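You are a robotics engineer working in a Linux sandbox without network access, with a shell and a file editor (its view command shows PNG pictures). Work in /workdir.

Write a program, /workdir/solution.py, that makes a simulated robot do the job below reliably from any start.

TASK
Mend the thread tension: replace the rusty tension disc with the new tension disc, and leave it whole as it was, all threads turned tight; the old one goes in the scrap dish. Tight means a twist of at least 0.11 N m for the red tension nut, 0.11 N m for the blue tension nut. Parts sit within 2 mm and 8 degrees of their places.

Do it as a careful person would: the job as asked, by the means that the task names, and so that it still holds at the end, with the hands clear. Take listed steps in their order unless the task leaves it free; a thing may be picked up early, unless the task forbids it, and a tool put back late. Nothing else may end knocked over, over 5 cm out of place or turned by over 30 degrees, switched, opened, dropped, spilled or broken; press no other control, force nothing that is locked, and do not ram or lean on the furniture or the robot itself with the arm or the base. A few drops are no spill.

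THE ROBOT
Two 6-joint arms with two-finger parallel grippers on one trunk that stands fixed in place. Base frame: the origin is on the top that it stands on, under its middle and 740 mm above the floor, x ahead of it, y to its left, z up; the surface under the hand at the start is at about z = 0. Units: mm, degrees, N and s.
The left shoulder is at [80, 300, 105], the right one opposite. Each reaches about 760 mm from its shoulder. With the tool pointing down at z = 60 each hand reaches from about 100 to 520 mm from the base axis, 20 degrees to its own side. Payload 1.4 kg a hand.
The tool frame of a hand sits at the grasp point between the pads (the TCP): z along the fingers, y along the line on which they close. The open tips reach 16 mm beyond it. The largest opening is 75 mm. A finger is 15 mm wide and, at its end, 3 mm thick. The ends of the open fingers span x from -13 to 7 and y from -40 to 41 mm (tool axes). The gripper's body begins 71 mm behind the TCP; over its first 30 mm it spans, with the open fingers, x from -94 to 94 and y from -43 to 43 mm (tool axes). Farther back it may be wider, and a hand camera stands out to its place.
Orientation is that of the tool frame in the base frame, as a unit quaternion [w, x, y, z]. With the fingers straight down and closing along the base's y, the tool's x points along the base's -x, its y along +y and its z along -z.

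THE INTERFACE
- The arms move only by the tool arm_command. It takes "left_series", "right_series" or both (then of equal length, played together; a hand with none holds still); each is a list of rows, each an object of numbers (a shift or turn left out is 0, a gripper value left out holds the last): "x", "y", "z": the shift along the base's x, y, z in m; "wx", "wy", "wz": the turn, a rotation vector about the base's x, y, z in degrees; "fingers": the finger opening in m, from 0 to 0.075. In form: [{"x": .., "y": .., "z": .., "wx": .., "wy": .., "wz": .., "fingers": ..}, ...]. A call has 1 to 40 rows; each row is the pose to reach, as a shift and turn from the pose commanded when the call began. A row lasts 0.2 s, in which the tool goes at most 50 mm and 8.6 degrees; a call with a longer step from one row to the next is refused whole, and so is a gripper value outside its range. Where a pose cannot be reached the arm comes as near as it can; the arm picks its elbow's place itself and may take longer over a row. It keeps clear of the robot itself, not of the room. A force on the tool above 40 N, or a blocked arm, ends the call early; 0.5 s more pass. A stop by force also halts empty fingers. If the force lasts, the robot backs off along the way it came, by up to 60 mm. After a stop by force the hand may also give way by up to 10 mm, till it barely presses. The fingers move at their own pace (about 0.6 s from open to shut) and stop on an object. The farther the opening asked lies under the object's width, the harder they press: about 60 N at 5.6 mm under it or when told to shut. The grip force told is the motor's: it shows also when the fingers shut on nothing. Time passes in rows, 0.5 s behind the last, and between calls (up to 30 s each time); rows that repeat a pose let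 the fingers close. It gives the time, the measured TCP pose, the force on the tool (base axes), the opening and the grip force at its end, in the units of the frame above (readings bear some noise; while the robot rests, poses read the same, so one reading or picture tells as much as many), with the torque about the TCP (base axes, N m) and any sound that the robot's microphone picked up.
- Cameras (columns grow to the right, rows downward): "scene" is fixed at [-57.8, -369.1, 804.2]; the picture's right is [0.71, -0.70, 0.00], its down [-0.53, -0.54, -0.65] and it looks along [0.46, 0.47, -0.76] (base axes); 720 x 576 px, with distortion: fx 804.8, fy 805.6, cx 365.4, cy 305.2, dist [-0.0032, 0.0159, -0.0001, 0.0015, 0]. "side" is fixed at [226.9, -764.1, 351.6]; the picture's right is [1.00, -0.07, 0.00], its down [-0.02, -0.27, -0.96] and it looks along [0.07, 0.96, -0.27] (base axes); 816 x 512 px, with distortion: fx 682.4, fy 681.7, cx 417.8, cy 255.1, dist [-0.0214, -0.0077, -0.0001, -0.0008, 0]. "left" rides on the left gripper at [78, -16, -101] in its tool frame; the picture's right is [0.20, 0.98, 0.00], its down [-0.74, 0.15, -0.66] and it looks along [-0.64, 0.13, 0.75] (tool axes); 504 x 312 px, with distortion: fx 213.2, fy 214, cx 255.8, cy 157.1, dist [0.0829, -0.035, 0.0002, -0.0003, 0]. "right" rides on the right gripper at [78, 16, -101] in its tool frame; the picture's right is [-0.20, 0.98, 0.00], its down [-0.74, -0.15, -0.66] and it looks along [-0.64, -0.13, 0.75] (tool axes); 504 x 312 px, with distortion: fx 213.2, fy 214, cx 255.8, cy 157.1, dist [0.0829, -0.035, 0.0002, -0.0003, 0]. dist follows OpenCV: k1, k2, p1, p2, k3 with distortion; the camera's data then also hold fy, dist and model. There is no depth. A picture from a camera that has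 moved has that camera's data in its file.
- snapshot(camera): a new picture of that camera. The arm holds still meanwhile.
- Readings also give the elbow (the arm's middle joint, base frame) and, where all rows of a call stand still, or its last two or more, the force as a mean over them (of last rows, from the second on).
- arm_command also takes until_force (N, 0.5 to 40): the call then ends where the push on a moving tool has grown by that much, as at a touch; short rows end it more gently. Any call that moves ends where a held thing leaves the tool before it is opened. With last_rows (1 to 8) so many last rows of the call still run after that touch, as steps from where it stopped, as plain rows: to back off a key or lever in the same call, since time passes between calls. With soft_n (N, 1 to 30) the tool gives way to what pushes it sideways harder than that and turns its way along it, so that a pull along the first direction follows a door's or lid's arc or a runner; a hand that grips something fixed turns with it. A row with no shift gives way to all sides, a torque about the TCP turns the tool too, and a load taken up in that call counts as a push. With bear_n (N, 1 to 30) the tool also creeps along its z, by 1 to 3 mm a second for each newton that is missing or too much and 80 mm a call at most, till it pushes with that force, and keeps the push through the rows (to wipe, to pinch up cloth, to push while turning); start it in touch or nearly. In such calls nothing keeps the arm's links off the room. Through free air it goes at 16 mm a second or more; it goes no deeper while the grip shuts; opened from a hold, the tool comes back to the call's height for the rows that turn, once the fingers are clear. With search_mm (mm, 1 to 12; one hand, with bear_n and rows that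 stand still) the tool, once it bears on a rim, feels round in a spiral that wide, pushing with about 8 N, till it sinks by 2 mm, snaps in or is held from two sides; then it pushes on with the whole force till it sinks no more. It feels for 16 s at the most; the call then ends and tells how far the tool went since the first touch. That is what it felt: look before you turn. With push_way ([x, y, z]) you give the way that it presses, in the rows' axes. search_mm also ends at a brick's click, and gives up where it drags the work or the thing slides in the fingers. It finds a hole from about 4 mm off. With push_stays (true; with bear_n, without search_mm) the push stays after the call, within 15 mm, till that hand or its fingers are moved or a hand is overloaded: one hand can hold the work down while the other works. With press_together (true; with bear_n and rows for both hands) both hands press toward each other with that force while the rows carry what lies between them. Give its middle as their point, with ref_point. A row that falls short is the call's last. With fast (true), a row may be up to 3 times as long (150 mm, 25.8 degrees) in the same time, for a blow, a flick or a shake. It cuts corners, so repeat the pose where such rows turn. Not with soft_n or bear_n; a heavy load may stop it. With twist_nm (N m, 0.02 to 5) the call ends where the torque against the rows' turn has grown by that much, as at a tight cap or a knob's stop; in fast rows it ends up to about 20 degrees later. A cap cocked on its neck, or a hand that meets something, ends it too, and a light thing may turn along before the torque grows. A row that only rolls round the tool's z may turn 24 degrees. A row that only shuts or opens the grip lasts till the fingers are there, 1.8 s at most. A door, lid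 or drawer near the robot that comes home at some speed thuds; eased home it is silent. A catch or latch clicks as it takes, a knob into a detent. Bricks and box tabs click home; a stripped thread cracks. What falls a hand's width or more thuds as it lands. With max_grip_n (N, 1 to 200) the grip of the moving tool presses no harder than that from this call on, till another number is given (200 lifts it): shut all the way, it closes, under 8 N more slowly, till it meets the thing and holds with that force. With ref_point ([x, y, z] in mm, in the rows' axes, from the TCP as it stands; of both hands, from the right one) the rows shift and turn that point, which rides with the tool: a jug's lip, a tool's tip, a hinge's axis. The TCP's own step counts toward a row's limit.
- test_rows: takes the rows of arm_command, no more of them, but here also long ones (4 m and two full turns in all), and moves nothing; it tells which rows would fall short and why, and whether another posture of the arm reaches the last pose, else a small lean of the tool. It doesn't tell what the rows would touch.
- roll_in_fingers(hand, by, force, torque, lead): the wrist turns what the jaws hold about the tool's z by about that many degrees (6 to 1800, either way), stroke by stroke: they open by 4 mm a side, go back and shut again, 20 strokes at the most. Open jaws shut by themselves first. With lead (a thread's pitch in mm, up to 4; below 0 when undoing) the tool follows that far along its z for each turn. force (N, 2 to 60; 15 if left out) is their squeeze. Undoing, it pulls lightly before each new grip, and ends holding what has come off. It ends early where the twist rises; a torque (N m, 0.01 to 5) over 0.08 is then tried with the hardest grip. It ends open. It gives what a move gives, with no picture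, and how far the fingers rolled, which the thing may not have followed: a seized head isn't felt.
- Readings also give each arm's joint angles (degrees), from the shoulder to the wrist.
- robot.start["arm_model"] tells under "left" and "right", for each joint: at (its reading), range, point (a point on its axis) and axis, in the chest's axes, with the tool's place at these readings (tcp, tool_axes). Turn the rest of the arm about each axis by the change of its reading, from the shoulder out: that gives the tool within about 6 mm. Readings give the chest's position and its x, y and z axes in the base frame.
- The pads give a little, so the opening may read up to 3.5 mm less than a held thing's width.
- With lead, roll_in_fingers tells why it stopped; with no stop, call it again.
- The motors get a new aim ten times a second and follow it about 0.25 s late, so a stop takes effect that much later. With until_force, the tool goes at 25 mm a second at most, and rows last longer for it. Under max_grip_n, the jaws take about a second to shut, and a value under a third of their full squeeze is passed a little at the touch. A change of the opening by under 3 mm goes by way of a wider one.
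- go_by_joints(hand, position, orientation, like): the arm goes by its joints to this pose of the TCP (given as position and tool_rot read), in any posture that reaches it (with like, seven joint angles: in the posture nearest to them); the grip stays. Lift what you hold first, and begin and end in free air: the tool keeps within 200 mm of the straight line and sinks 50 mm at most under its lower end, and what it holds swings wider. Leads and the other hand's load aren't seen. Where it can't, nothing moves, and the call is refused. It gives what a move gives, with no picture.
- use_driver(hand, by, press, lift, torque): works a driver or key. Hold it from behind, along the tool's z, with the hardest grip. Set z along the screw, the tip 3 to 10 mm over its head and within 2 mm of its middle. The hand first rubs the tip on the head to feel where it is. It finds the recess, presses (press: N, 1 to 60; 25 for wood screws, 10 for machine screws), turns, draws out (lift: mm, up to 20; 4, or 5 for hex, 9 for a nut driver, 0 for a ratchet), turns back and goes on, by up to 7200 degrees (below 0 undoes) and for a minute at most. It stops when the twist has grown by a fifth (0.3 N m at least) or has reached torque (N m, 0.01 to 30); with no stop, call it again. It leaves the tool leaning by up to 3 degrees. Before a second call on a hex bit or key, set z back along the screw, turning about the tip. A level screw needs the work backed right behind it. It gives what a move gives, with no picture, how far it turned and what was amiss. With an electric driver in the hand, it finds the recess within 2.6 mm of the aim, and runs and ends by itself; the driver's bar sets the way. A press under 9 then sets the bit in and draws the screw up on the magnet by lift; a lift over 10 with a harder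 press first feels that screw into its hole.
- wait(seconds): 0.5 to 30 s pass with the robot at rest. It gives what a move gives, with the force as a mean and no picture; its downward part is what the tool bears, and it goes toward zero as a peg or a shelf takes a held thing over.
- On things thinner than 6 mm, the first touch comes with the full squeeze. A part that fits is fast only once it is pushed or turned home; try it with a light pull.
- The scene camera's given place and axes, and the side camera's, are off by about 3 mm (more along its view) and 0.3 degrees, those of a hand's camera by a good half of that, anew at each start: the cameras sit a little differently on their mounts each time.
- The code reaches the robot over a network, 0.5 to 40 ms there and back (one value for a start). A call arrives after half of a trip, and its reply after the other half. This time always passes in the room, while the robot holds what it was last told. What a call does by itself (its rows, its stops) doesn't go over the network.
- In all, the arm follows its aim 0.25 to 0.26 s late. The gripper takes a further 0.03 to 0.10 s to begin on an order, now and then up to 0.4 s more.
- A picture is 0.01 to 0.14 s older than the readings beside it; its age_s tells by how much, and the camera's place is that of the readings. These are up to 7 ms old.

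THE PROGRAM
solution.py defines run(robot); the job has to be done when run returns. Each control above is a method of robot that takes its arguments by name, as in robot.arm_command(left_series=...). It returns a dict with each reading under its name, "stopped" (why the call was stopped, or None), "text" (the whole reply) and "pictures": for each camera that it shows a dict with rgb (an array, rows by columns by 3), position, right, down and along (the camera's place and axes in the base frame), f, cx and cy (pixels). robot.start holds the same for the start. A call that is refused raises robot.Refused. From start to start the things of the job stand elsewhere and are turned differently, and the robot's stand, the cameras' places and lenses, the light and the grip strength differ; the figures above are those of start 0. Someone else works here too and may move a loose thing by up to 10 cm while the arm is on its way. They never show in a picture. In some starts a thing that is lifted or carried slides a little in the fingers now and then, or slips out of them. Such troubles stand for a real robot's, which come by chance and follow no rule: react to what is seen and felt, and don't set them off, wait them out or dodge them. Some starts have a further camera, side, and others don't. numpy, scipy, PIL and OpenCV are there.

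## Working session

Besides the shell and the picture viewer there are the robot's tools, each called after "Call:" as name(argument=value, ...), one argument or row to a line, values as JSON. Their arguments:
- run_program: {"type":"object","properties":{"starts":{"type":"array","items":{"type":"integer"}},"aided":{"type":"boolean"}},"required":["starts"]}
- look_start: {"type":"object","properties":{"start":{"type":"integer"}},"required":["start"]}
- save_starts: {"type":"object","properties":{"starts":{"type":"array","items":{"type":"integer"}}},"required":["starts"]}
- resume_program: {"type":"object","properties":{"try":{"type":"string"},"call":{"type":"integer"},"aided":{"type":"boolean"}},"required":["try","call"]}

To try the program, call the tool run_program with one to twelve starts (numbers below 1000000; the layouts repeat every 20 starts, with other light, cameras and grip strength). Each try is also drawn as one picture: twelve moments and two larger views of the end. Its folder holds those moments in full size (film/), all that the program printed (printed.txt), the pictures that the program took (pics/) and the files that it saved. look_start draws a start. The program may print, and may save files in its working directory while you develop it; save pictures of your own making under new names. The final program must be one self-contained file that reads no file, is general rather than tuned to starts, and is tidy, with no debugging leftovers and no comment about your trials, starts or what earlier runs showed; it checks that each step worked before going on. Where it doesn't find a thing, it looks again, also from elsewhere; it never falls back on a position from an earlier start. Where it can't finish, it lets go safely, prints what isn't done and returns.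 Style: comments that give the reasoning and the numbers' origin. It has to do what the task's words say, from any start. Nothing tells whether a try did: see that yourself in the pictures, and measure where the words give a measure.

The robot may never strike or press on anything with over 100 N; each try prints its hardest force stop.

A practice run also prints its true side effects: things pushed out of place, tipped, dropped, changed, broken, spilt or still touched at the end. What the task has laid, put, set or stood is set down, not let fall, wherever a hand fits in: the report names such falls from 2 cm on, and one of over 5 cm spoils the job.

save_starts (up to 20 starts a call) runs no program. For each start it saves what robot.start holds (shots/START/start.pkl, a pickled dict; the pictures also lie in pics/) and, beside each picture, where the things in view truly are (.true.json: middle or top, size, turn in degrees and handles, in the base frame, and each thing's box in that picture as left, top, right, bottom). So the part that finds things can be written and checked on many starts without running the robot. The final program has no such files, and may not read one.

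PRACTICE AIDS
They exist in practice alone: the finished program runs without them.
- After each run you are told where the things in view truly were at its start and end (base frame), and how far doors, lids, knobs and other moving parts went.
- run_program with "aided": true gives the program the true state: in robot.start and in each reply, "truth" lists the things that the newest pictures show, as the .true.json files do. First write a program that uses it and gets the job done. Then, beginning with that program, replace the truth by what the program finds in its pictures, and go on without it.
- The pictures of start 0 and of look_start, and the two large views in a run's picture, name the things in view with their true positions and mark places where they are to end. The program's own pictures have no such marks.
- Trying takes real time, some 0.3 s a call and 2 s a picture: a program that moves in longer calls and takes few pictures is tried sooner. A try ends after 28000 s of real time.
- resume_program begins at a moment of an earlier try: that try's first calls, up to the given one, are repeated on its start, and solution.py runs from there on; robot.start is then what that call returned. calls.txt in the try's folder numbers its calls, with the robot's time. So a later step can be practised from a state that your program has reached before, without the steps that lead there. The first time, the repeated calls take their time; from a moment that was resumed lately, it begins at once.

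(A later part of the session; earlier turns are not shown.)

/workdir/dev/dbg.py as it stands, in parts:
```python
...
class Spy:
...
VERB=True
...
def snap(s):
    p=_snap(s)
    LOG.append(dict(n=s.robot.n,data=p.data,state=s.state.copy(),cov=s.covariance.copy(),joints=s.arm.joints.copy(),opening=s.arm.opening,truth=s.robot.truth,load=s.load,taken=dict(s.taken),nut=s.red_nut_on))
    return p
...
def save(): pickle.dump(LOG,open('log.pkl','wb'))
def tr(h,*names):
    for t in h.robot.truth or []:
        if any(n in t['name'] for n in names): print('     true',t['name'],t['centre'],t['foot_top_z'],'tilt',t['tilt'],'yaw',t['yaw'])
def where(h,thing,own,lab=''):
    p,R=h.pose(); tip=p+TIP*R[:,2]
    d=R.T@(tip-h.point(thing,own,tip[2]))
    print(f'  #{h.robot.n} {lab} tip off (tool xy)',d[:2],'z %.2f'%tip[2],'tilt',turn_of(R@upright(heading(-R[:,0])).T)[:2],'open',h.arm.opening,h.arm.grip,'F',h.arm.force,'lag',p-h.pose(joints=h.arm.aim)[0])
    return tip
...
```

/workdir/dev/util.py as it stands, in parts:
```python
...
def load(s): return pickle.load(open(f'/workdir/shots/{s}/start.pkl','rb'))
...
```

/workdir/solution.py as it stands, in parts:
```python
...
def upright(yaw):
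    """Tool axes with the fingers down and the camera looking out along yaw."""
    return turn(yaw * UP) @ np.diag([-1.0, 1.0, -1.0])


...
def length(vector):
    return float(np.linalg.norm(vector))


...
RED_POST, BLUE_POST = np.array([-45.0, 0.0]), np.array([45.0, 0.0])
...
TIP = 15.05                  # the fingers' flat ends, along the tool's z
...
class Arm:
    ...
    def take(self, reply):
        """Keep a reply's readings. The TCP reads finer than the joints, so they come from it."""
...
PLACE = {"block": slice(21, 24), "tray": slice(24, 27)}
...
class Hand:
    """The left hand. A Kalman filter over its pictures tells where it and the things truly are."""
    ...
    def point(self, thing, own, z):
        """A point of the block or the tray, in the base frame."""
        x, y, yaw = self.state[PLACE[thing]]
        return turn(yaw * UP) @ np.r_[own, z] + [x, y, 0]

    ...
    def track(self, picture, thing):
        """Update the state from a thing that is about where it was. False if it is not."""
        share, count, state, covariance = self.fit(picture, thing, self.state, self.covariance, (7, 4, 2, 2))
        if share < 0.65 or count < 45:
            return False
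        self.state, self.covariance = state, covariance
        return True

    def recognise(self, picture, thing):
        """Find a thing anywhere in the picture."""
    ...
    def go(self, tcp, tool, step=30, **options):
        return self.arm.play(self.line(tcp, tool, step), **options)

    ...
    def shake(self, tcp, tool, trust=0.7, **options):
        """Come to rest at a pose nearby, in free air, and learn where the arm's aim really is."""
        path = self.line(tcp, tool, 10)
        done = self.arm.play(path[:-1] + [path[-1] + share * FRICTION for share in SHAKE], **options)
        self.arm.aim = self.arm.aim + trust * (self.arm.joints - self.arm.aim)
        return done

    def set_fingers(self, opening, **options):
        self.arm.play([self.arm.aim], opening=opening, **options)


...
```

Call:
run_program(
  starts=[13],
  aided=true,
)

```text
start 13: the program ran to its end; ended at 117 s after 113 calls; force stops 0; side effects: none; picture: runs/006_start13/film.png
truly, at the start (base frame, mm): tension block middle [262.0, 38.0, 52.0], turned -74.0 degrees; felt pad middle [249.0, 82.0, 54.0], turned -74.0 degrees; tension disc middle [231.0, 201.0, 22.0], turned -85.0 degrees; tension disc middle [249.0, 82.0, 61.0], turned -74.0 degrees; felt pad middle [249.0, 82.0, 65.0], turned -74.0 degrees; spring cup middle [249.0, 82.0, 70.0], turned -74.0 degrees; cone spring middle [249.0, 82.0, 79.0], turned -74.0 degrees; stop washer middle [249.0, 82.0, 90.0], turned -74.0 degrees; felt pad middle [274.0, -5.0, 54.0], turned -74.0 degrees; tension disc middle [274.0, -5.0, 58.0], turned -74.0 degrees; tension disc middle [274.0, -5.0, 61.0], turned -74.0 degrees; felt pad middle [274.0, -5.0, 65.0], turned -74.0 degrees; spring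 cup middle [274.0, -5.0, 71.0], turned -74.0 degrees; cone spring middle [274.0, -5.0, 79.0], turned -74.0 degrees; stop washer middle [274.0, -5.0, 90.0], turned -74.0 degrees; red tension nut middle [249.0, 82.0, 100.0], turned -74.0 degrees
truly, at the end (base frame, mm): tension block middle [262.0, 38.0, 52.0], turned -74.0 degrees; felt pad middle [249.0, 82.0, 54.0], turned -74.0 degrees; tension disc middle [231.0, 201.0, 22.0], turned -85.0 degrees; tension disc middle [249.0, 82.0, 61.0], turned -74.0 degrees; felt pad middle [249.0, 82.0, 65.0], turned -74.0 degrees; spring cup middle [249.0, 82.0, 70.0], turned -74.0 degrees; cone spring middle [249.0, 82.0, 79.0], turned -74.0 degrees; stop washer middle [249.0, 82.0, 90.0], turned -74.0 degrees; felt pad middle [274.0, -5.0, 54.0], turned -74.0 degrees; tension disc middle [274.0, -5.0, 58.0], turned -74.0 degrees; tension disc middle [274.0, -5.0, 61.0], turned -74.0 degrees; felt pad middle [274.0, -5.0, 65.0], turned -74.0 degrees; spring cup middle [274.0, -5.0, 71.0], turned -74.0 degrees; cone spring middle [274.0, -5.0, 79.0], turned -74.0 degrees; stop washer middle [274.0, -5.0, 90.0], turned -74.0 degrees; red tension nut middle [249.0, 82.0, 100.0], turned -74.0 degrees
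.18  0.33  0.623 0.67  0.752]
1.35 [1.136 1.045 0.862 1.085 1.038 1.341]
1.50 [1.217 0.978 0.898 1.071 1.148 1.421]
1.35 [1.217 0.978 0.898 1.071 1.148 1.421]
1.20 [1.164 0.975 0.896 1.071 1.149 1.368]
1.05 [0.995 0.896 0.811 0.952 1.032 1.312]
0.90 [0.964 0.964 0.865 0.938 1.033 1.282]
0.75 [0.964 0.964 0.865 0.938 1.033 1.282]
0.60 [0.611 0.847 0.865 0.715 0.792 1.163]
0.45 [0.611 0.847 0.865 0.715 0.793 1.163]
0.30 [0.554 0.471 0.555 0.326 0.661 0.866]
0.15 [0.528 0.47  0.554 0.326 0.661 0.839]
0.00 [0.142 0.456 0.525 0.318 0.43  0.568]
-0.15 [ 0.016  0.093  0.203 -0.088  0.177  0.214]
-0.30 [ 0.017  0.069  0.185 -0.083  0.177  0.215]
-0.45 [-0.045  0.104  0.097 -0.2    0.062  0.153]
-0.60 [-0.427 -0.403 -0.338 -0.565 -0.309  0.128]
-0.75 [-0.427 -0.397 -0.356 -0.59  -0.309  0.128]
-0.90 [-0.426 -0.421 -0.375 -0.585 -0.309  0.129]
-1.05 [-0.897 -0.54  -0.496 -0.775 -0.908 -0.573]
-1.20 [-0.897 -0.564 -0.514 -0.77  -0.908 -0.572]
-1.35 [-1.118 -1.081 -0.967 -1.267 -1.063 -0.558]
-1.50 [-1.244 -1.132 -1.036 -1.389 -1.189 -0.68 ]
-1.35 [-1.244 -1.132 -1.036 -1.389 -1.189 -0.68 ]
-1.20 [-0.983 -1.064 -0.977 -1.303 -0.948 -0.653]
-1.05 [-0.978 -1.062 -0.976 -1.305 -0.946 -0.534]
-0.90 [-0.956 -1.064 -0.977 -1.303 -0.947 -0.626]
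-0.75 [-0.894 -0.981 -0.977 -1.273 -0.938 -0.566]
-0.60 [-0.905 -0.91  -0.957 -1.095 -0.923 -0.579]
-0.45 [-0.919 -0.901 -1.032 -0.949 -0.909 -0.709]
-0.30 [-0.695 -0.794 -1.018 -0.952 -0.554 -0.49 ]
-0.15 [-0.584 -0.843 -1.025 -0.791 -0.659 -0.379]
-0.00 [-0.107 -0.547 -0.584 -0.555 -0.302 -0.133]
0.15 [-0.107 -0.547 -0.584 -0.555 -0.302 -0.133]
0.30 [-0.105 -0.622 -0.526 -0.421 -0.302 -0.132]
0.45 [ 0.482 -0.079 -0.156  0.063  0.31   0.337]
0.60 [ 0.567 -0.044 -0.102  0.197  0.316  0.308]
0.75 [0.574 0.023 0.019 0.357 0.551 0.657]
0.90 [0.574 0.023 0.019 0.357 0.551 0.657]
1.05 [0.646 0.34  0.322 0.682 0.679 0.732]
1.20 [0.949 0.574 0.645 0.88  0.911 0.921]
1.35 [0.947 0.597 0.664 0.875 0.911 0.92 ]
1.50 [1.071 0.661 0.85  1.106 1.144 0.931]
   >> 112 wait {'seconds': 3} | clock: 106.4 ; left_wrist_force: [-1.6, 1.5, -1.0] ; left_mean force: [-1.81, 0.84, -0.9] ; left_ft_torque: [-0.01, -0.02, -0.06] ; left_opening: 75.0 ; left_finger_force: 0.2
wait [1.095 0.703 0.907 1.121 1.144 0.955]
   >> 113 wait {'seconds': 10} | clock: 116.9 ; left_wrist_force: [0.0, 0.4, -1.3] ; left_mean force: [-1.54, 0.74, -0.88] ; left_ft_torque: [0.02, 0.0, -0.03] ; left_opening: 75.0 ; left_finger_force: 0.0
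wait [1.141 0.804 1.058 1.172 1.143 1.001]
```

```bash
cd /workdir && cat runs/006_start13/printed.txt | cut -c1-90 | head -75
```

```text
0.00 [-0.015 -0.007  0.009  0.005  0.014  0.07 ]
0.15 [ 0.052 -0.006  0.033  0.028  0.015  0.022]
0.30 [ 0.052 -0.006  0.033  0.028  0.015  0.022]
0.45 [0.236 0.161 0.218 0.232 0.306 0.205]
0.60 [0.284 0.017 0.097 0.098 0.272 0.139]
0.75 [0.523 0.267 0.465 0.465 0.659 0.262]
0.90 [0.538 0.281 0.48  0.467 0.659 0.276]
1.05 [0.538 0.281 0.48  0.467 0.659 0.276]
1.20 [0.693 0.82  1.115 1.17  0.953 0.778]
1.35 [1.082 0.776 1.109 1.182 1.525 1.052]
1.50 [1.096 0.783 1.14  1.204 1.525 0.952]
1.35 [1.096 0.783 1.14  1.204 1.525 0.952]
1.20 [1.087 0.938 1.295 1.364 1.556 1.059]
1.05 [1.032 0.812 1.196 1.231 1.525 1.002]
0.90 [1.058 0.809 1.17  1.209 1.525 1.028]
0.75 [0.857 0.809 1.18  1.184 1.27  0.941]
0.60 [0.775 0.804 1.161 1.138 1.016 0.858]
0.45 [0.775 0.804 1.161 1.138 1.016 0.858]
0.30 [0.472 0.703 0.928 0.72  0.378 0.784]
0.15 [0.487 0.717 0.921 0.7   0.378 0.798]
0.00 [0.446 0.707 0.933 0.721 0.377 0.758]
-0.15 [0.264 0.701 0.843 0.544 0.024 0.234]
-0.30 [ 0.002  0.496  0.527  0.281 -0.425  0.203]
-0.45 [-0.122  0.55   0.546  0.282 -0.585  0.08 ]
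-0.60 [-0.148 -0.006 -0.074 -0.354 -0.628  0.057]
-0.75 [-0.148 -0.006 -0.074 -0.354 -0.628  0.057]
-0.90 [-0.55  -0.048 -0.118 -0.439 -0.987 -0.226]
-1.05 [-0.718 -0.004 -0.092 -0.454 -0.991 -0.394]
-1.20 [-0.795 -0.312 -0.494 -0.921 -1.165 -0.694]
-1.35 [-0.795 -0.312 -0.494 -0.921 -1.165 -0.694]
-1.50 [-0.952 -0.385 -0.601 -1.071 -1.366 -0.961]
-1.35 [-0.923 -0.57  -0.791 -1.235 -1.403 -0.93 ]
-1.20 [-0.98  -0.591 -0.837 -1.258 -1.404 -0.986]
-1.05 [-0.94  -0.546 -0.786 -1.194 -1.304 -0.835]
-0.90 [-0.766 -0.536 -0.796 -1.216 -1.302 -0.888]
-0.75 [-0.792 -0.531 -0.769 -1.192 -1.303 -0.915]
-0.60 [-0.748 -0.639 -0.871 -1.285 -1.241 -0.871]
-0.45 [-0.638 -0.528 -0.764 -1.132 -1.202 -0.877]
-0.30 [-0.339 -0.571 -0.727 -1.011 -0.678 -0.244]
-0.15 [-0.307 -0.552 -0.701 -0.845 -0.642 -0.214]
-0.00 [-0.302 -0.383 -0.524 -0.583 -0.667 -0.21 ]
0.15 [-0.201 -0.159 -0.269 -0.332 -0.534 -0.225]
0.30 [ 0.212  0.024  0.062 -0.008  0.175  0.067]
0.45 [ 0.212  0.024  0.062 -0.008  0.175  0.067]
0.60 [ 0.212  0.024  0.062 -0.008  0.175  0.067]
0.75 [0.443 0.194 0.251 0.137 0.37  0.182]
0.90 [0.482 0.354 0.433 0.381 0.502 0.564]
1.05 [0.786 0.609 0.805 0.752 0.887 0.64 ]
1.20 [0.827 0.619 0.884 0.822 0.887 0.681]
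1.35 [1.111 0.903 1.261 1.236 1.365 0.853]
1.50 [1.14  0.924 1.308 1.261 1.365 0.768]
   >> 56 wait {'seconds': 3} | clock: 48.6 ; left_wrist_force: [-1.8, 1.1, -1.1] ; left_me
wait [1.169 0.952 1.34  1.266 1.365 0.797]
   >> 57 wait {'seconds': 10} | clock: 59.1 ; left_wrist_force: [-1.4, 0.8, -0.7] ; left_m
wait [1.235 0.96  1.371 1.291 1.365 0.863]
0.00 [-0.014  0.031  0.026  0.037 -0.042 -0.043]
0.15 [ 0.014  0.003  0.027  0.066 -0.041 -0.015]
0.30 [ 0.014  0.003  0.027  0.066 -0.041 -0.015]
0.45 [ 0.433 -0.137 -0.046  0.002  0.299  0.173]
0.60 [ 0.433 -0.137 -0.046  0.002  0.299  0.173]
0.75 [0.423 0.182 0.077 0.259 0.435 0.507]
0.90 [0.554 0.127 0.172 0.514 0.67  0.524]
1.05 [0.553 0.151 0.191 0.509 0.67  0.523]
1.20 [0.896 0.18  0.33  0.623 0.67  0.752]
1.35 [1.136 1.045 0.862 1.085 1.038 1.341]
1.50 [1.217 0.978 0.898 1.071 1.148 1.421]
1.35 [1.217 0.978 0.898 1.071 1.148 1.421]
1.20 [1.164 0.975 0.896 1.071 1.149 1.368]
1.05 [0.995 0.896 0.811 0.952 1.032 1.312]
0.90 [0.964 0.964 0.865 0.938 1.033 1.282]
0.75 [0.964 0.964 0.865 0.938 1.033 1.282]
0.60 [0.611 0.847 0.865 0.715 0.792 1.163]
0.45 [0.611 0.847 0.865 0.715 0.793 1.163]
0.30 [0.554 0.471 0.555 0.326 0.661 0.866]
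0.15 [0.528 0.47  0.554 0.326 0.661 0.839]
```

```bash
cd /workdir && cat > dev/e5.py <<'EOF'
def run(robot):
    robot=Spy(robot); h=Hand(robot); a=h.arm
    np.set_printoptions(precision=3)
    h.go(np.array([330,300,160.]),upright(0))
    P=np.array([260,300,120.]); R=upright(0)
    for ax in 'zxy':
        h.go(P,R); h.shake(P,R)
        r=robot.arm_command(left_series=[{ax:-.003},{ax:-.006},{ax:-.008}])
        p0=np.array(r['left_position']); print(ax)
        for i in range(24):
            r=robot.arm_command(left_series=[{ax:-.00025}])
            print('%.2f'%(-.25*(i+1)),np.array(r['left_position'])-p0,r['left_joint angles'],r['left_tool_rot'])
        robot.arm_command(left_series=[{ax:.014}])
EOF
cat src/[a-d]_*.py dev/dbg.py dev/e5.py > solution.py
```

```text
(no output)
```

Call:
run_program(
  starts=[13],
)

```text
start 13: the program ran to its end; ended at 69 s after 85 calls; force stops 0; side effects: none; picture: runs/007_start13/film.png
truly, at the start (base frame, mm): tension block middle [262.0, 38.0, 52.0], turned -74.0 degrees; felt pad middle [249.0, 82.0, 54.0], turned -74.0 degrees; tension disc middle [231.0, 201.0, 22.0], turned -85.0 degrees; tension disc middle [249.0, 82.0, 61.0], turned -74.0 degrees; felt pad middle [249.0, 82.0, 65.0], turned -74.0 degrees; spring cup middle [249.0, 82.0, 70.0], turned -74.0 degrees; cone spring middle [249.0, 82.0, 79.0], turned -74.0 degrees; stop washer middle [249.0, 82.0, 90.0], turned -74.0 degrees; felt pad middle [274.0, -5.0, 54.0], turned -74.0 degrees; tension disc middle [274.0, -5.0, 58.0], turned -74.0 degrees; tension disc middle [274.0, -5.0, 61.0], turned -74.0 degrees; felt pad middle [274.0, -5.0, 65.0], turned -74.0 degrees; spring cup middle [274.0, -5.0, 71.0],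 turned -74.0 degrees; cone spring middle [274.0, -5.0, 79.0], turned -74.0 degrees; stop washer middle [274.0, -5.0, 90.0], turned -74.0 degrees; red tension nut middle [249.0, 82.0, 100.0], turned -74.0 degrees
truly, at the end (base frame, mm): tension block middle [262.0, 38.0, 52.0], turned -74.0 degrees; felt pad middle [249.0, 82.0, 54.0], turned -74.0 degrees; tension disc middle [231.0, 201.0, 22.0], turned -85.0 degrees; tension disc middle [249.0, 82.0, 61.0], turned -74.0 degrees; felt pad middle [249.0, 82.0, 65.0], turned -74.0 degrees; spring cup middle [249.0, 82.0, 70.0], turned -74.0 degrees; cone spring middle [249.0, 82.0, 79.0], turned -74.0 degrees; stop washer middle [249.0, 82.0, 90.0], turned -74.0 degrees; felt pad middle [274.0, -5.0, 54.0], turned -74.0 degrees; tension disc middle [274.0, -5.0, 58.0], turned -74.0 degrees; tension disc middle [274.0, -5.0, 61.0], turned -74.0 degrees; felt pad middle [274.0, -5.0, 65.0], turned -74.0 degrees; spring cup middle [274.0, -5.0, 71.0], turned -74.0 degrees; cone spring middle [274.0, -5.0, 79.0], turned -74.0 degrees; stop washer middle [274.0, -5.0, 90.0], turned -74.0 degrees; red tension nut middle [249.0, 82.0, 100.0], turned -74.0 degrees
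, 90.1, -0.1] [0.008, 0.001, 1.0, 0.001]
-5.50 [-4.5  0.5 -0.2] [0.0, -8.8, 0.0, 112.9, 74.9, 90.1, -0.1] [0.008, 0.001, 1.0, 0.001]
-5.75 [-4.5  0.5 -0.2] [0.0, -8.8, 0.0, 112.9, 74.9, 90.1, -0.1] [0.008, 0.001, 1.0, 0.001]
-6.00 [-5.5  0.   0.5] [0.1, -8.9, 0.0, 112.9, 75.1, 90.1, -0.1] [0.008, 0.002, 1.0, 0.001]
y
-0.25 [-0.2 -0.8 -0.1] [1.6, -6.6, 0.0, 111.1, 74.8, 90.0, 1.3] [0.005, 0.003, 1.0, 0.0]
-0.50 [-0.2 -0.8 -0.1] [1.6, -6.6, 0.0, 111.1, 74.8, 90.0, 1.3] [0.005, 0.003, 1.0, 0.0]
-0.75 [ 0.4 -1.3  0. ] [1.7, -6.6, 0.0, 111.1, 74.8, 90.0, 1.5] [0.006, 0.003, 1.0, 0.0]
-1.00 [ 0.4 -1.4  0. ] [1.7, -6.6, 0.0, 111.1, 74.8, 90.0, 1.4] [0.006, 0.003, 1.0, 0.0]
-1.25 [ 0.4 -1.4  0. ] [1.7, -6.6, 0.0, 111.1, 74.8, 90.0, 1.5] [0.006, 0.003, 1.0, 0.0]
-1.50 [ 0.3 -1.6  0.1] [1.8, -6.6, 0.0, 111.1, 74.8, 90.0, 1.5] [0.006, 0.003, 1.0, 0.0]
-1.75 [ 0.5 -1.8  0. ] [1.8, -6.6, 0.0, 111.1, 74.7, 90.0, 1.5] [0.006, 0.003, 1.0, 0.0]
-2.00 [ 0.4 -1.8  0. ] [1.8, -6.6, 0.0, 111.1, 74.7, 90.0, 1.5] [0.006, 0.003, 1.0, 0.0]
-2.25 [ 0.5 -2.  -0.2] [1.9, -6.6, 0.0, 111.1, 74.7, 90.0, 1.6] [0.006, 0.003, 1.0, 0.0]
-2.50 [ 0.5 -2.  -0.2] [1.9, -6.6, 0.0, 111.1, 74.7, 90.0, 1.6] [0.006, 0.003, 1.0, -0.001]
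-2.75 [ 0.5 -3.8 -0.1] [2.3, -6.6, 0.0, 111.1, 74.8, 90.0, 1.9] [0.006, 0.003, 1.0, -0.001]
-3.00 [ 0.6 -3.8 -0.1] [2.3, -6.6, 0.0, 111.1, 74.8, 90.0, 1.9] [0.006, 0.003, 1.0, -0.001]
-3.25 [ 0.6 -3.8 -0.1] [2.3, -6.6, 0.0, 111.1, 74.8, 90.0, 1.9] [0.006, 0.003, 1.0, -0.001]
-3.50 [ 0.6 -4.1 -0.1] [2.4, -6.6, 0.0, 111.1, 74.7, 90.0, 2.0] [0.007, 0.003, 1.0, -0.001]
-3.75 [ 0.6 -4.1 -0.1] [2.4, -6.6, 0.0, 111.1, 74.7, 90.0, 2.0] [0.007, 0.003, 1.0, -0.001]
-4.00 [ 0.6 -4.1 -0.1] [2.4, -6.6, 0.0, 111.1, 74.7, 90.0, 2.0] [0.007, 0.003, 1.0, -0.001]
-4.25 [ 0.6 -4.2 -0.1] [2.4, -6.6, 0.0, 111.1, 74.7, 90.0, 2.0] [0.007, 0.003, 1.0, -0.001]
-4.50 [ 0.6 -4.2 -0.1] [2.4, -6.6, 0.0, 111.1, 74.7, 90.0, 2.0] [0.007, 0.003, 1.0, -0.001]
-4.75 [ 0.6 -4.2 -0.1] [2.4, -6.6, 0.0, 111.1, 74.7, 90.0, 2.0] [0.007, 0.003, 1.0, -0.001]
-5.00 [ 0.1 -4.6  0. ] [2.5, -6.6, 0.0, 111.1, 74.7, 90.0, 2.1] [0.007, 0.003, 1.0, -0.001]
-5.25 [ 0.1 -5.   0. ] [2.5, -6.6, 0.0, 111.1, 74.7, 90.0, 2.2] [0.007, 0.003, 1.0, -0.001]
-5.50 [ 0.4 -5.1  0. ] [2.6, -6.6, 0.0, 111.1, 74.7, 90.0, 2.3] [0.007, 0.003, 1.0, -0.001]
-5.75 [ 0.4 -5.2  0. ] [2.6, -6.6, 0.0, 111.1, 74.7, 90.0, 2.3] [0.007, 0.003, 1.0, -0.001]
-6.00 [ 0.4 -5.5  0. ] [2.7, -6.6, 0.0, 111.1, 74.7, 90.0, 2.4] [0.007, 0.003, 1.0, -0.001]
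```

```bash
cd /workdir && cat runs/007_start13/printed.txt
```

```text
z
-0.25 [ 0.4  0.1 -0.1] [0.0, -6.6, 0.0, 112.7, 73.1, 90.1, 0.0] [0.007, 0.0, 1.0, 0.001]
-0.50 [ 0.4  0.1 -0.1] [0.0, -6.6, 0.0, 112.7, 73.1, 90.1, 0.0] [0.007, 0.0, 1.0, 0.001]
-0.75 [ 0.3  0.1 -0.1] [0.0, -6.6, 0.0, 112.7, 73.1, 90.1, 0.0] [0.007, 0.0, 1.0, 0.001]
-1.00 [ 0.3  0.1 -0.1] [0.0, -6.6, 0.0, 112.7, 73.1, 90.1, 0.0] [0.007, 0.0, 1.0, 0.001]
-1.25 [ 0.  -0.2 -1.1] [0.1, -6.6, 0.0, 113.0, 72.9, 90.1, 0.0] [0.007, 0.0, 1.0, 0.001]
-1.50 [ 0.1  0.  -1.1] [0.0, -6.6, 0.0, 113.0, 72.8, 90.1, 0.0] [0.007, 0.0, 1.0, 0.001]
-1.75 [ 0.5  0.  -1.6] [0.0, -6.6, 0.0, 113.0, 72.7, 90.1, 0.0] [0.008, 0.0, 1.0, 0.001]
-2.00 [ 0.5  0.  -1.6] [0.0, -6.6, 0.0, 113.0, 72.7, 90.1, 0.0] [0.008, 0.0, 1.0, 0.001]
-2.25 [ 0.4  0.  -1.6] [0.0, -6.6, 0.0, 113.0, 72.7, 90.1, 0.0] [0.008, 0.0, 1.0, 0.001]
-2.50 [ 0.4  0.  -1.6] [0.0, -6.6, 0.0, 113.0, 72.7, 90.1, 0.0] [0.008, 0.0, 1.0, 0.001]
-2.75 [ 0.4  0.  -1.6] [0.0, -6.6, 0.0, 113.0, 72.7, 90.1, 0.0] [0.008, 0.0, 1.0, 0.001]
-3.00 [ 0.4  0.  -1.7] [0.0, -6.6, 0.0, 113.0, 72.7, 90.1, 0.0] [0.008, 0.0, 1.0, 0.001]
-3.25 [-0.1  0.3 -3.2] [-0.1, -6.6, 0.0, 113.4, 72.5, 90.1, 0.0] [0.006, -0.001, 1.0, 0.001]
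-3.50 [-0.1  0.1 -3.2] [0.0, -6.6, 0.0, 113.4, 72.5, 90.1, 0.0] [0.006, 0.0, 1.0, 0.001]
-3.75 [ 0.5  0.1 -3.4] [0.0, -6.6, 0.0, 113.4, 72.3, 90.1, 0.0] [0.008, 0.0, 1.0, 0.001]
-4.00 [ 0.5  0.1 -3.4] [0.0, -6.6, 0.0, 113.4, 72.3, 90.1, 0.0] [0.007, 0.0, 1.0, 0.001]
-4.25 [ 0.4  0.1 -3.4] [0.0, -6.6, 0.0, 113.4, 72.3, 90.1, 0.0] [0.007, 0.0, 1.0, 0.001]
-4.50 [ 0.5 -0.3 -3.5] [0.1, -6.6, 0.0, 113.4, 72.3, 90.1, 0.0] [0.008, 0.001, 1.0, 0.001]
-4.75 [ 0.5 -0.3 -3.5] [0.1, -6.6, 0.0, 113.4, 72.3, 90.1, 0.0] [0.008, 0.001, 1.0, 0.001]
-5.00 [ 0.4  0.1 -3.7] [0.0, -6.6, 0.0, 113.5, 72.3, 90.1, 0.0] [0.007, 0.0, 1.0, 0.001]
-5.25 [ 0.3  0.1 -3.7] [0.0, -6.6, 0.0, 113.5, 72.3, 90.1, 0.0] [0.007, 0.0, 1.0, 0.001]
-5.50 [ 0.3 -0.3 -4.7] [0.1, -6.6, 0.0, 113.7, 72.0, 90.1, 0.0] [0.007, 0.001, 1.0, 0.001]
-5.75 [ 0.2 -0.3 -4.7] [0.1, -6.6, 0.0, 113.7, 72.0, 90.1, 0.0] [0.007, 0.001, 1.0, 0.001]
-6.00 [ 0.2 -0.3 -4.8] [0.1, -6.6, 0.0, 113.7, 72.0, 90.1, 0.0] [0.007, 0.001, 1.0, 0.001]
x
-0.25 [-0.1  0.   0. ] [0.1, -7.9, 0.0, 112.1, 74.8, 90.1, -0.1] [0.009, 0.002, 1.0, 0.001]
-0.50 [-0.1  0.   0. ] [0.1, -7.9, 0.0, 112.1, 74.8, 90.1, -0.1] [0.009, 0.002, 1.0, 0.001]
-0.75 [-0.1  0.   0. ] [0.1, -7.9, 0.0, 112.1, 74.8, 90.1, -0.1] [0.009, 0.002, 1.0, 0.001]
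-1.00 [-0.2  0.   0. ] [0.1, -7.9, 0.0, 112.1, 74.8, 90.1, -0.1] [0.009, 0.002, 1.0, 0.001]
-1.25 [-0.2  0.   0. ] [0.1, -7.9, 0.0, 112.1, 74.8, 90.1, -0.1] [0.009, 0.002, 1.0, 0.001]
-1.50 [-1.3  0.1 -0.1] [0.1, -8.1, 0.0, 112.3, 74.8, 90.1, -0.1] [0.009, 0.002, 1.0, 0.001]
-1.75 [-1.3  0.1 -0.1] [0.1, -8.1, 0.0, 112.3, 74.8, 90.1, -0.1] [0.009, 0.002, 1.0, 0.001]
-2.00 [-1.3  0.1 -0.1] [0.1, -8.1, 0.0, 112.3, 74.8, 90.1, -0.1] [0.009, 0.002, 1.0, 0.001]
-2.25 [-2.3  0.2  0.3] [0.0, -8.2, 0.0, 112.3, 75.0, 90.1, -0.1] [0.008, 0.001, 1.0, 0.001]
-2.50 [-2.3  0.1  0.2] [0.1, -8.2, 0.0, 112.4, 75.0, 90.1, -0.1] [0.008, 0.002, 1.0, 0.001]
-2.75 [-2.3  0.1  0.2] [0.1, -8.2, 0.0, 112.4, 75.0, 90.1, -0.1] [0.008, 0.002, 1.0, 0.001]
-3.00 [-3.   0.2  0.2] [0.0, -8.4, 0.0, 112.5, 75.0, 90.1, -0.1] [0.008, 0.001, 1.0, 0.001]
-3.25 [-3.1  0.2  0.2] [0.0, -8.4, 0.0, 112.5, 75.0, 90.1, -0.1] [0.008, 0.001, 1.0, 0.001]
-3.50 [-3.1  0.2  0.1] [0.0, -8.4, 0.0, 112.6, 75.0, 90.1, -0.1] [0.008, 0.001, 1.0, 0.001]
-3.75 [-3.1  0.2  0.1] [0.0, -8.4, 0.0, 112.6, 75.0, 90.1, -0.1] [0.008, 0.001, 1.0, 0.001]
-4.00 [-3.2  0.2  0.1] [0.0, -8.4, 0.0, 112.6, 75.0, 90.1, -0.1] [0.008, 0.001, 1.0, 0.001]
-4.25 [-3.2  0.2  0.1] [0.0, -8.4, 0.0, 112.6, 75.0, 90.1, -0.1] [0.008, 0.001, 1.0, 0.001]
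-4.50 [-3.8 -0.2  0. ] [0.1, -8.6, 0.0, 112.7, 75.0, 90.1, -0.1] [0.008, 0.002, 1.0, 0.001]
-4.75 [-3.8  0.   0. ] [0.1, -8.6, 0.0, 112.7, 75.0, 90.1, -0.1] [0.008, 0.002, 1.0, 0.001]
-5.00 [-3.8  0.  -0.1] [0.1, -8.6, 0.0, 112.7, 75.0, 90.1, -0.1] [0.008, 0.002, 1.0, 0.001]
-5.25 [-4.5  0.5 -0.2] [0.0, -8.8, 0.0, 112.9, 74.9, 90.1, -0.1] [0.008, 0.001, 1.0, 0.001]
-5.50 [-4.5  0.5 -0.2] [0.0, -8.8, 0.0, 112.9, 74.9, 90.1, -0.1] [0.008, 0.001, 1.0, 0.001]
-5.75 [-4.5  0.5 -0.2] [0.0, -8.8, 0.0, 112.9, 74.9, 90.1, -0.1] [0.008, 0.001, 1.0, 0.001]
-6.00 [-5.5  0.   0.5] [0.1, -8.9, 0.0, 112.9, 75.1, 90.1, -0.1] [0.008, 0.002, 1.0, 0.001]
y
-0.25 [-0.2 -0.8 -0.1] [1.6, -6.6, 0.0, 111.1, 74.8, 90.0, 1.3] [0.005, 0.003, 1.0, 0.0]
-0.50 [-0.2 -0.8 -0.1] [1.6, -6.6, 0.0, 111.1, 74.8, 90.0, 1.3] [0.005, 0.003, 1.0, 0.0]
-0.75 [ 0.4 -1.3  0. ] [1.7, -6.6, 0.0, 111.1, 74.8, 90.0, 1.5] [0.006, 0.003, 1.0, 0.0]
-1.00 [ 0.4 -1.4  0. ] [1.7, -6.6, 0.0, 111.1, 74.8, 90.0, 1.4] [0.006, 0.003, 1.0, 0.0]
-1.25 [ 0.4 -1.4  0. ] [1.7, -6.6, 0.0, 111.1, 74.8, 90.0, 1.5] [0.006, 0.003, 1.0, 0.0]
-1.50 [ 0.3 -1.6  0.1] [1.8, -6.6, 0.0, 111.1, 74.8, 90.0, 1.5] [0.006, 0.003, 1.0, 0.0]
-1.75 [ 0.5 -1.8  0. ] [1.8, -6.6, 0.0, 111.1, 74.7, 90.0, 1.5] [0.006, 0.003, 1.0, 0.0]
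-2.00 [ 0.4 -1.8  0. ] [1.8, -6.6, 0.0, 111.1, 74.7, 90.0, 1.5] [0.006, 0.003, 1.0, 0.0]
-2.25 [ 0.5 -2.  -0.2] [1.9, -6.6, 0.0, 111.1, 74.7, 90.0, 1.6] [0.006, 0.003, 1.0, 0.0]
-2.50 [ 0.5 -2.  -0.2] [1.9, -6.6, 0.0, 111.1, 74.7, 90.0, 1.6] [0.006, 0.003, 1.0, -0.001]
-2.75 [ 0.5 -3.8 -0.1] [2.3, -6.6, 0.0, 111.1, 74.8, 90.0, 1.9] [0.006, 0.003, 1.0, -0.001]
-3.00 [ 0.6 -3.8 -0.1] [2.3, -6.6, 0.0, 111.1, 74.8, 90.0, 1.9] [0.006, 0.003, 1.0, -0.001]
-3.25 [ 0.6 -3.8 -0.1] [2.3, -6.6, 0.0, 111.1, 74.8, 90.0, 1.9] [0.006, 0.003, 1.0, -0.001]
-3.50 [ 0.6 -4.1 -0.1] [2.4, -6.6, 0.0, 111.1, 74.7, 90.0, 2.0] [0.007, 0.003, 1.0, -0.001]
-3.75 [ 0.6 -4.1 -0.1] [2.4, -6.6, 0.0, 111.1, 74.7, 90.0, 2.0] [0.007, 0.003, 1.0, -0.001]
-4.00 [ 0.6 -4.1 -0.1] [2.4, -6.6, 0.0, 111.1, 74.7, 90.0, 2.0] [0.007, 0.003, 1.0, -0.001]
-4.25 [ 0.6 -4.2 -0.1] [2.4, -6.6, 0.0, 111.1, 74.7, 90.0, 2.0] [0.007, 0.003, 1.0, -0.001]
-4.50 [ 0.6 -4.2 -0.1] [2.4, -6.6, 0.0, 111.1, 74.7, 90.0, 2.0] [0.007, 0.003, 1.0, -0.001]
-4.75 [ 0.6 -4.2 -0.1] [2.4, -6.6, 0.0, 111.1, 74.7, 90.0, 2.0] [0.007, 0.003, 1.0, -0.001]
-5.00 [ 0.1 -4.6  0. ] [2.5, -6.6, 0.0, 111.1, 74.7, 90.0, 2.1] [0.007, 0.003, 1.0, -0.001]
-5.25 [ 0.1 -5.   0. ] [2.5, -6.6, 0.0, 111.1, 74.7, 90.0, 2.2] [0.007, 0.003, 1.0, -0.001]
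-5.50 [ 0.4 -5.1  0. ] [2.6, -6.6, 0.0, 111.1, 74.7, 90.0, 2.3] [0.007, 0.003, 1.0, -0.001]
-5.75 [ 0.4 -5.2  0. ] [2.6, -6.6, 0.0, 111.1, 74.7, 90.0, 2.3] [0.007, 0.003, 1.0, -0.001]
-6.00 [ 0.4 -5.5  0. ] [2.7, -6.6, 0.0, 111.1, 74.7, 90.0, 2.4] [0.007, 0.003, 1.0, -0.001]
```

```bash
cd /workdir && cat >> dev/dbg.py <<'EOF'
def survey(h):
    h.track(h.snap(),'fingers'); 
    for r,az,yaw in((220,-40,-40),(220,0,0),(220,-70,-70),(300,-50,-20),(140,0,0),(140,-40,-40),(300,0,0)):
        h.go(np.array([60+r*np.cos(np.radians(az)),300+r*np.sin(np.radians(az)),165]),upright(yaw))
        pic=h.snap()
        for thing in('block','tray'):
            if thing in h.known: h.track(pic,thing)
            else: h.recognise(pic,thing)
        if len(h.known)==2: break
def yawof(h,thing): return h.state[PLACE[thing]][2]+(70 if thing=='block' else 90)
def settle(h,thing,own,z,tol=.5,n=6,lab=''):
    R=upright(yawof(h,thing))
    for i in range(n):
        h.shake(h.point(thing,own,z+TIP),R); h.track(h.snap(),thing)
        tip=where(h,thing,own,lab)
        if length(tip-h.point(thing,own,z))<tol: break
def goto(h,thing,own,z,**kw): return h.go(h.point(thing,own,z+TIP),upright(yawof(h,thing)),**kw)
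def near(h,thing,own,r=25):
    P=h.point(thing,own,0)
    T=h.robot.truth or []
    c=min(T,key=lambda t:length(np.array(t['centre'][:2])-P[:2]))['centre']
    for t in sorted(T,key=lambda t:t['centre'][2]):
        if length(np.array(t['centre'][:2])-c[:2])<r: print('       T',t['name'],t['centre'],t['foot_top_z'],'tilt',t['tilt'],'yaw',t['yaw'])
EOF
cat > dev/e6.py <<'EOF'
def run(robot):
    global VERB
    robot=Spy(robot); h=Hand(robot); a=h.arm
    h.go(np.array([330,300,160.]),upright(0))
    survey(h); h.taken={3:4}
    h.set_fingers(40); h.track(h.snap(),'fingers'); VERB=False
    goto(h,'block',RED_POST,125); settle(h,'block',RED_POST,115,1.5)
    goto(h,'block',RED_POST,95); settle(h,'block',RED_POST,92)
    h.red_nut_on=False
    h.set_fingers(0,max_grip_n=15); h.track(h.snap(),'block'); where(h,'block',RED_POST,'gripped'); near(h,'block',RED_POST)
    for i in range(3):
        r=robot.roll_in_fingers(hand='left',by=-360,force=15,lead=-1.0); a.take(r); a.aim=a.joints.copy()
        print(a.joints)
        h.track(h.snap(),'block'); where(h,'block',RED_POST,'rolled'); tr(h,'red tension','spring')
    save()
EOF
cat src/[a-d]_*.py dev/dbg.py dev/e6.py > solution.py
```

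```text
(no output)
```

Call:
run_program(
  starts=[13],
  aided=true,
)

```text
start 13: the program ran to its end; ended at 216 s after 26 calls; force stops 0; side effects: tension red nut is still touched; picture: runs/008_start13/film.png
truly, at the start (base frame, mm): tension block middle [262.0, 38.0, 52.0], turned -74.0 degrees; felt pad middle [249.0, 82.0, 54.0], turned -74.0 degrees; tension disc middle [231.0, 201.0, 22.0], turned -85.0 degrees; tension disc middle [249.0, 82.0, 61.0], turned -74.0 degrees; felt pad middle [249.0, 82.0, 65.0], turned -74.0 degrees; spring cup middle [249.0, 82.0, 70.0], turned -74.0 degrees; cone spring middle [249.0, 82.0, 79.0], turned -74.0 degrees; stop washer middle [249.0, 82.0, 90.0], turned -74.0 degrees; felt pad middle [274.0, -5.0, 54.0], turned -74.0 degrees; tension disc middle [274.0, -5.0, 58.0], turned -74.0 degrees; tension disc middle [274.0, -5.0, 61.0], turned -74.0 degrees; felt pad middle [274.0, -5.0, 65.0], turned -74.0 degrees; spring cup middle [274.0, -5.0, 71.0], turned -74.0 degrees; cone spring middle [274.0, -5.0, 79.0], turned -74.0 degrees; stop washer middle [274.0, -5.0, 90.0], turned -74.0 degrees; red tension nut middle [249.0, 82.0, 100.0], turned -74.0 degrees
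truly, at the end (base frame, mm): tension block middle [262.0, 38.0, 52.0], turned -74.0 degrees; felt pad middle [249.0, 82.0, 54.0], turned -74.0 degrees; tension disc middle [231.0, 201.0, 22.0], turned -85.0 degrees; tension disc middle [249.0, 82.0, 61.0], turned -74.0 degrees; felt pad middle [249.0, 82.0, 65.0], turned -74.0 degrees; spring cup middle [249.0, 82.0, 70.0], turned -74.0 degrees; cone spring middle [249.0, 82.0, 79.0], turned -74.0 degrees; stop washer middle [249.0, 82.0, 90.0], turned -74.0 degrees; felt pad middle [274.0, -5.0, 54.0], turned -74.0 degrees; tension disc middle [274.0, -5.0, 58.0], turned -74.0 degrees; tension disc middle [274.0, -5.0, 61.0], turned -74.0 degrees; felt pad middle [274.0, -5.0, 65.0], turned -74.0 degrees; spring cup middle [274.0, -5.0, 71.0], turned -74.0 degrees; cone spring middle [274.0, -5.0, 79.0], turned -74.0 degrees; stop washer middle [274.0, -5.0, 90.0], turned -74.0 degrees; red tension nut middle [249.0, 82.0, 100.0], turned -80.0 degrees
 [92.0, 107.0] tilt 0 yaw -74.0
   >> 21 roll_in_fingers {'hand': 'left', 'by': -360, 'force': 15, 'lead': -1.0} | clock: 100.0 ; left_wrist_force: [0.0, 0.8, -0.4] ; left_mean force: [-0.36, 0.21, 0.02] ; left_ft_torque: [-0.02, 0.0, 0.01] ; left_opening: 75.0 ; left_finger_force: 0.0 ; fingers rolled: -180.0 ; strokes: 4
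[ 37.75   3.93 106.49  73.43  87.16  95.96]
  #22 rolled tip off (tool xy) [1.13 0.03] z 83.86 tilt [0.63 0.33] open 75.0 0.0 F [ 0.   0.8 -0.4] lag [0. 0. 0.]
     true spring cup [249.0, 82.0, 70.0] [67.0, 74.0] tilt 0 yaw -74.0
     true cone spring [249.0, 82.0, 79.0] [70.0, 88.0] tilt 0 yaw -74.0
     true spring cup [274.0, -5.0, 71.0] [67.0, 74.0] tilt 0 yaw -74.0
     true cone spring [274.0, -5.0, 79.0] [70.0, 88.0] tilt 0 yaw -74.0
     true red tension nut [249.0, 82.0, 100.0] [92.0, 107.0] tilt 0 yaw 101.0
   >> 23 roll_in_fingers {'hand': 'left', 'by': -360, 'force': 15, 'lead': -1.0} | clock: 186.5 ; left_wrist_force: [0.3, 0.2, -0.5] ; left_mean force: [0.14, -0.23, -0.12] ; left_ft_torque: [-0.01, -0.01, 0.02] ; left_opening: 74.8 ; left_finger_force: 0.0 ; fingers rolled: -181.0 ; strokes: 4
[ 38.42   0.53 109.79  73.55  87.91 117.07]
  #24 rolled tip off (tool xy) [-2.12 -0.11] z 84.46 tilt [ 1.18 -0.08] open 74.8 0.0 F [ 0.3  0.2 -0.5] lag [0. 0. 0.]
     true spring cup [249.0, 82.0, 70.0] [67.0, 74.0] tilt 0 yaw -74.0
     true cone spring [249.0, 82.0, 79.0] [70.0, 88.0] tilt 0 yaw -74.0
     true spring cup [274.0, -5.0, 71.0] [67.0, 74.0] tilt 0 yaw -74.0
     true cone spring [274.0, -5.0, 79.0] [70.0, 88.0] tilt 0 yaw -74.0
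     true red tension nut [249.0, 82.0, 100.0] [93.0, 108.0] tilt 0 yaw -79.0
   >> 25 roll_in_fingers {'hand': 'left', 'by': -360, 'force': 15, 'lead': -1.0} | clock: 215.7 ; left_wrist_force: [0.5, -2.0, 0.8] ; left_ft_torque: [0.01, -0.07, 0.0] ; left_opening: 23.5 ; left_finger_force: 13.9 ; fingers rolled: -3.0 ; strokes: 3 ; stopped: the arm has no room for the strokes
[ 37.42   1.05 110.02  73.87  87.47 117.15]
  #26 rolled tip off (tool xy) [-6.06  0.21] z 81.22 tilt [1.49 1.01] open 23.5 13.9 F [ 0.5 -2.   0.8] lag [0. 0. 0.]
     true spring cup [249.0, 82.0, 70.0] [67.0, 74.0] tilt 0 yaw -74.0
     true cone spring [249.0, 82.0, 79.0] [70.0, 88.0] tilt 0 yaw -74.0
     true spring cup [274.0, -5.0, 71.0] [67.0, 74.0] tilt 0 yaw -74.0
     true cone spring [274.0, -5.0, 79.0] [70.0, 88.0] tilt 0 yaw -74.0
     true red tension nut [249.0, 82.0, 100.0] [93.0, 108.0] tilt 0 yaw -80.0
```

```bash
cd /workdir && cat runs/008_start13/printed.txt | cut -c1-330| head -40; cat runs/008_start13/calls.txt | cut -c1-200 | tail -12; python3 -c "
import pickle
s=pickle.load(open('shots/13/start.pkl','rb'));print(s['arm_model']['left']['range'])"
```

```text
     fit#2 fingers share 0.92 n 68 shift [0. 0. 0.]
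     fit#4 block share 0.90 n 132 shift [-11.94   3.25   2.18]
     fit#4 tray share 0.86 n 225 shift [-1.14  1.12 -0.38]
     fit#6 fingers share 0.88 n 65 shift [-0.04 -0.06 -0.09]
  #9  tip off (tool xy) [0.23 0.62] z 113.72 tilt [0.36 0.09] open 40.0 0.0 F [ 1.  -0.9  0. ] lag [-0.35 -0.08 -0.23]
  #12  tip off (tool xy) [0.01 0.34] z 91.61 tilt [0.12 0.22] open 40.0 0.1 F [ 0.2 -0.7  0.2] lag [ 0.04 -0.08 -0.16]
  #14  tip off (tool xy) [-0.12 -0.07] z 92.78 tilt [-0.2  -0.13] open 40.0 0.0 F [-0.2 -0.2 -0.2] lag [0.03 0.15 0.21]
  #16  tip off (tool xy) [0.26 0.5 ] z 91.15 tilt [0.14 0.1 ] open 40.0 0.0 F [ 0.6 -0.8 -0.4] lag [ 0.02  0.08 -0.21]
  #18  tip off (tool xy) [ 0.32 -0.23] z 92.20 tilt [ 0.04 -0.04] open 40.0 0.1 F [ 0.8 -1.2 -0.8] lag [-0.07 -0.04  0.08]
  #20 gripped tip off (tool xy) [0.39 0.17] z 92.20 tilt [ 0.12 -0.1 ] open 23.8 15.6 F [-0.3  0.1 -0.5] lag [-0.35  0.37  0.09]
       T felt pad [249.0, 82.0, 54.0] [52.0, 56.0] tilt 0 yaw -74.0
       T tension disc [249.0, 82.0, 61.0] [59.0, 63.0] tilt 0 yaw -74.0
       T felt pad [249.0, 82.0, 65.0] [63.0, 67.0] tilt 0 yaw -74.0
       T spring cup [249.0, 82.0, 70.0] [67.0, 74.0] tilt 0 yaw -74.0
       T cone spring [249.0, 82.0, 79.0] [70.0, 88.0] tilt 0 yaw -74.0
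       T stop washer [249.0, 82.0, 90.0] [88.0, 92.0] tilt 0 yaw -74.0
       T red tension nut [249.0, 82.0, 100.0] [92.0, 107.0] tilt 0 yaw -74.0
   >> 21 roll_in_fingers {'hand': 'left', 'by': -360, 'force': 15, 'lead': -1.0} | clock: 100.0 ; left_wrist_force: [0.0, 0.8, -0.4] ; left_mean force: [-0.36, 0.21, 0.02] ; left_ft_torque: [-0.02, 0.0, 0.01] ; left_opening: 75.0 ; left_finger_force: 0.0 ; fingers rolled: -180.0 ; strokes: 4
[ 37.75   3.93 106.49  73.43  87.16  95.96]
  #22 rolled tip off (tool xy) [1.13 0.03] z 83.86 tilt [0.63 0.33] open 75.0 0.0 F [ 0.   0.8 -0.4] lag [0. 0. 0.]
     true spring cup [249.0, 82.0, 70.0] [67.0, 74.0] tilt 0 yaw -74.0
     true cone spring [249.0, 82.0, 79.0] [70.0, 88.0] tilt 0 yaw -74.0
     true spring cup [274.0, -5.0, 71.0] [67.0, 74.0] tilt 0 yaw -74.0
     true cone spring [274.0, -5.0, 79.0] [70.0, 88.0] tilt 0 yaw -74.0
     true red tension nut [249.0, 82.0, 100.0] [92.0, 107.0] tilt 0 yaw 101.0
   >> 23 roll_in_fingers {'hand': 'left', 'by': -360, 'force': 15, 'lead': -1.0} | clock: 186.5 ; left_wrist_force: [0.3, 0.2, -0.5] ; left_mean force: [0.14, -0.23, -0.12] ; left_ft_torque: [-0.01, -0.01, 0.02] ; left_opening: 74.8 ; left_finger_force: 0.0 ; fingers rolled: -181.0 ; strokes: 4
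[ 38.42   0.53 109.79  73.55  87.91 117.07]
  #24 rolled tip off (tool xy) [-2.12 -0.11] z 84.46 tilt [ 1.18 -0.08] open 74.8 0.0 F [ 0.3  0.2 -0.5] lag [0. 0. 0.]
     true spring cup [249.0, 82.0, 70.0] [67.0, 74.0] tilt 0 yaw -74.0
     true cone spring [249.0, 82.0, 79.0] [70.0, 88.0] tilt 0 yaw -74.0
     true spring cup [274.0, -5.0, 71.0] [67.0, 74.0] tilt 0 yaw -74.0
     true cone spring [274.0, -5.0, 79.0] [70.0, 88.0] tilt 0 yaw -74.0
     true red tension nut [249.0, 82.0, 100.0] [93.0, 108.0] tilt 0 yaw -79.0
   >> 25 roll_in_fingers {'hand': 'left', 'by': -360, 'force': 15, 'lead': -1.0} | clock: 215.7 ; left_wrist_force: [0.5, -2.0, 0.8] ; left_ft_torque: [0.01, -0.07, 0.0] ; left_opening: 23.5 ; left_finger_force: 13.9 ; fingers rolled: -3.0 ; strokes: 3 ; stopped: the arm has no room for the strokes
[ 37.42   1.05 110.02  73.87  87.47 117.15]
  #26 rolled tip off (tool xy) [-6.06  0.21] z 81.22 tilt [1.49 1.01] open 23.5 13.9 F [ 0.5 -2.   0.8] lag [0. 0. 0.]
     true spring cup [249.0, 82.0, 70.0] [67.0, 74.0] tilt 0 yaw -74.0
     true cone spring [249.0, 82.0, 79.0] [70.0, 88.0] tilt 0 yaw -74.0
     true spring cup [274.0, -5.0, 71.0] [67.0, 74.0] tilt 0 yaw -74.0
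     true cone spring [274.0, -5.0, 79.0] [70.0, 88.0] tilt 0 yaw -74.0
15 18.2 s arm_command
16 18.2 s snapshot
17 20.8 s arm_command
18 20.9 s snapshot
19 22.9 s arm_command
20 22.9 s snapshot
21 100.0 s roll_in_fingers
22 100.0 s snapshot
23 186.5 s roll_in_fingers
24 186.5 s snapshot
25 215.7 s roll_in_fingers
26 215.8 s snapshot
[[-148.0, 173.0], [-88.0, 118.0], [0.0, 0.0], [2.0, 175.0], [-88.0, 88.0], [2.0, 178.0], [-118.0, 118.0]]
```

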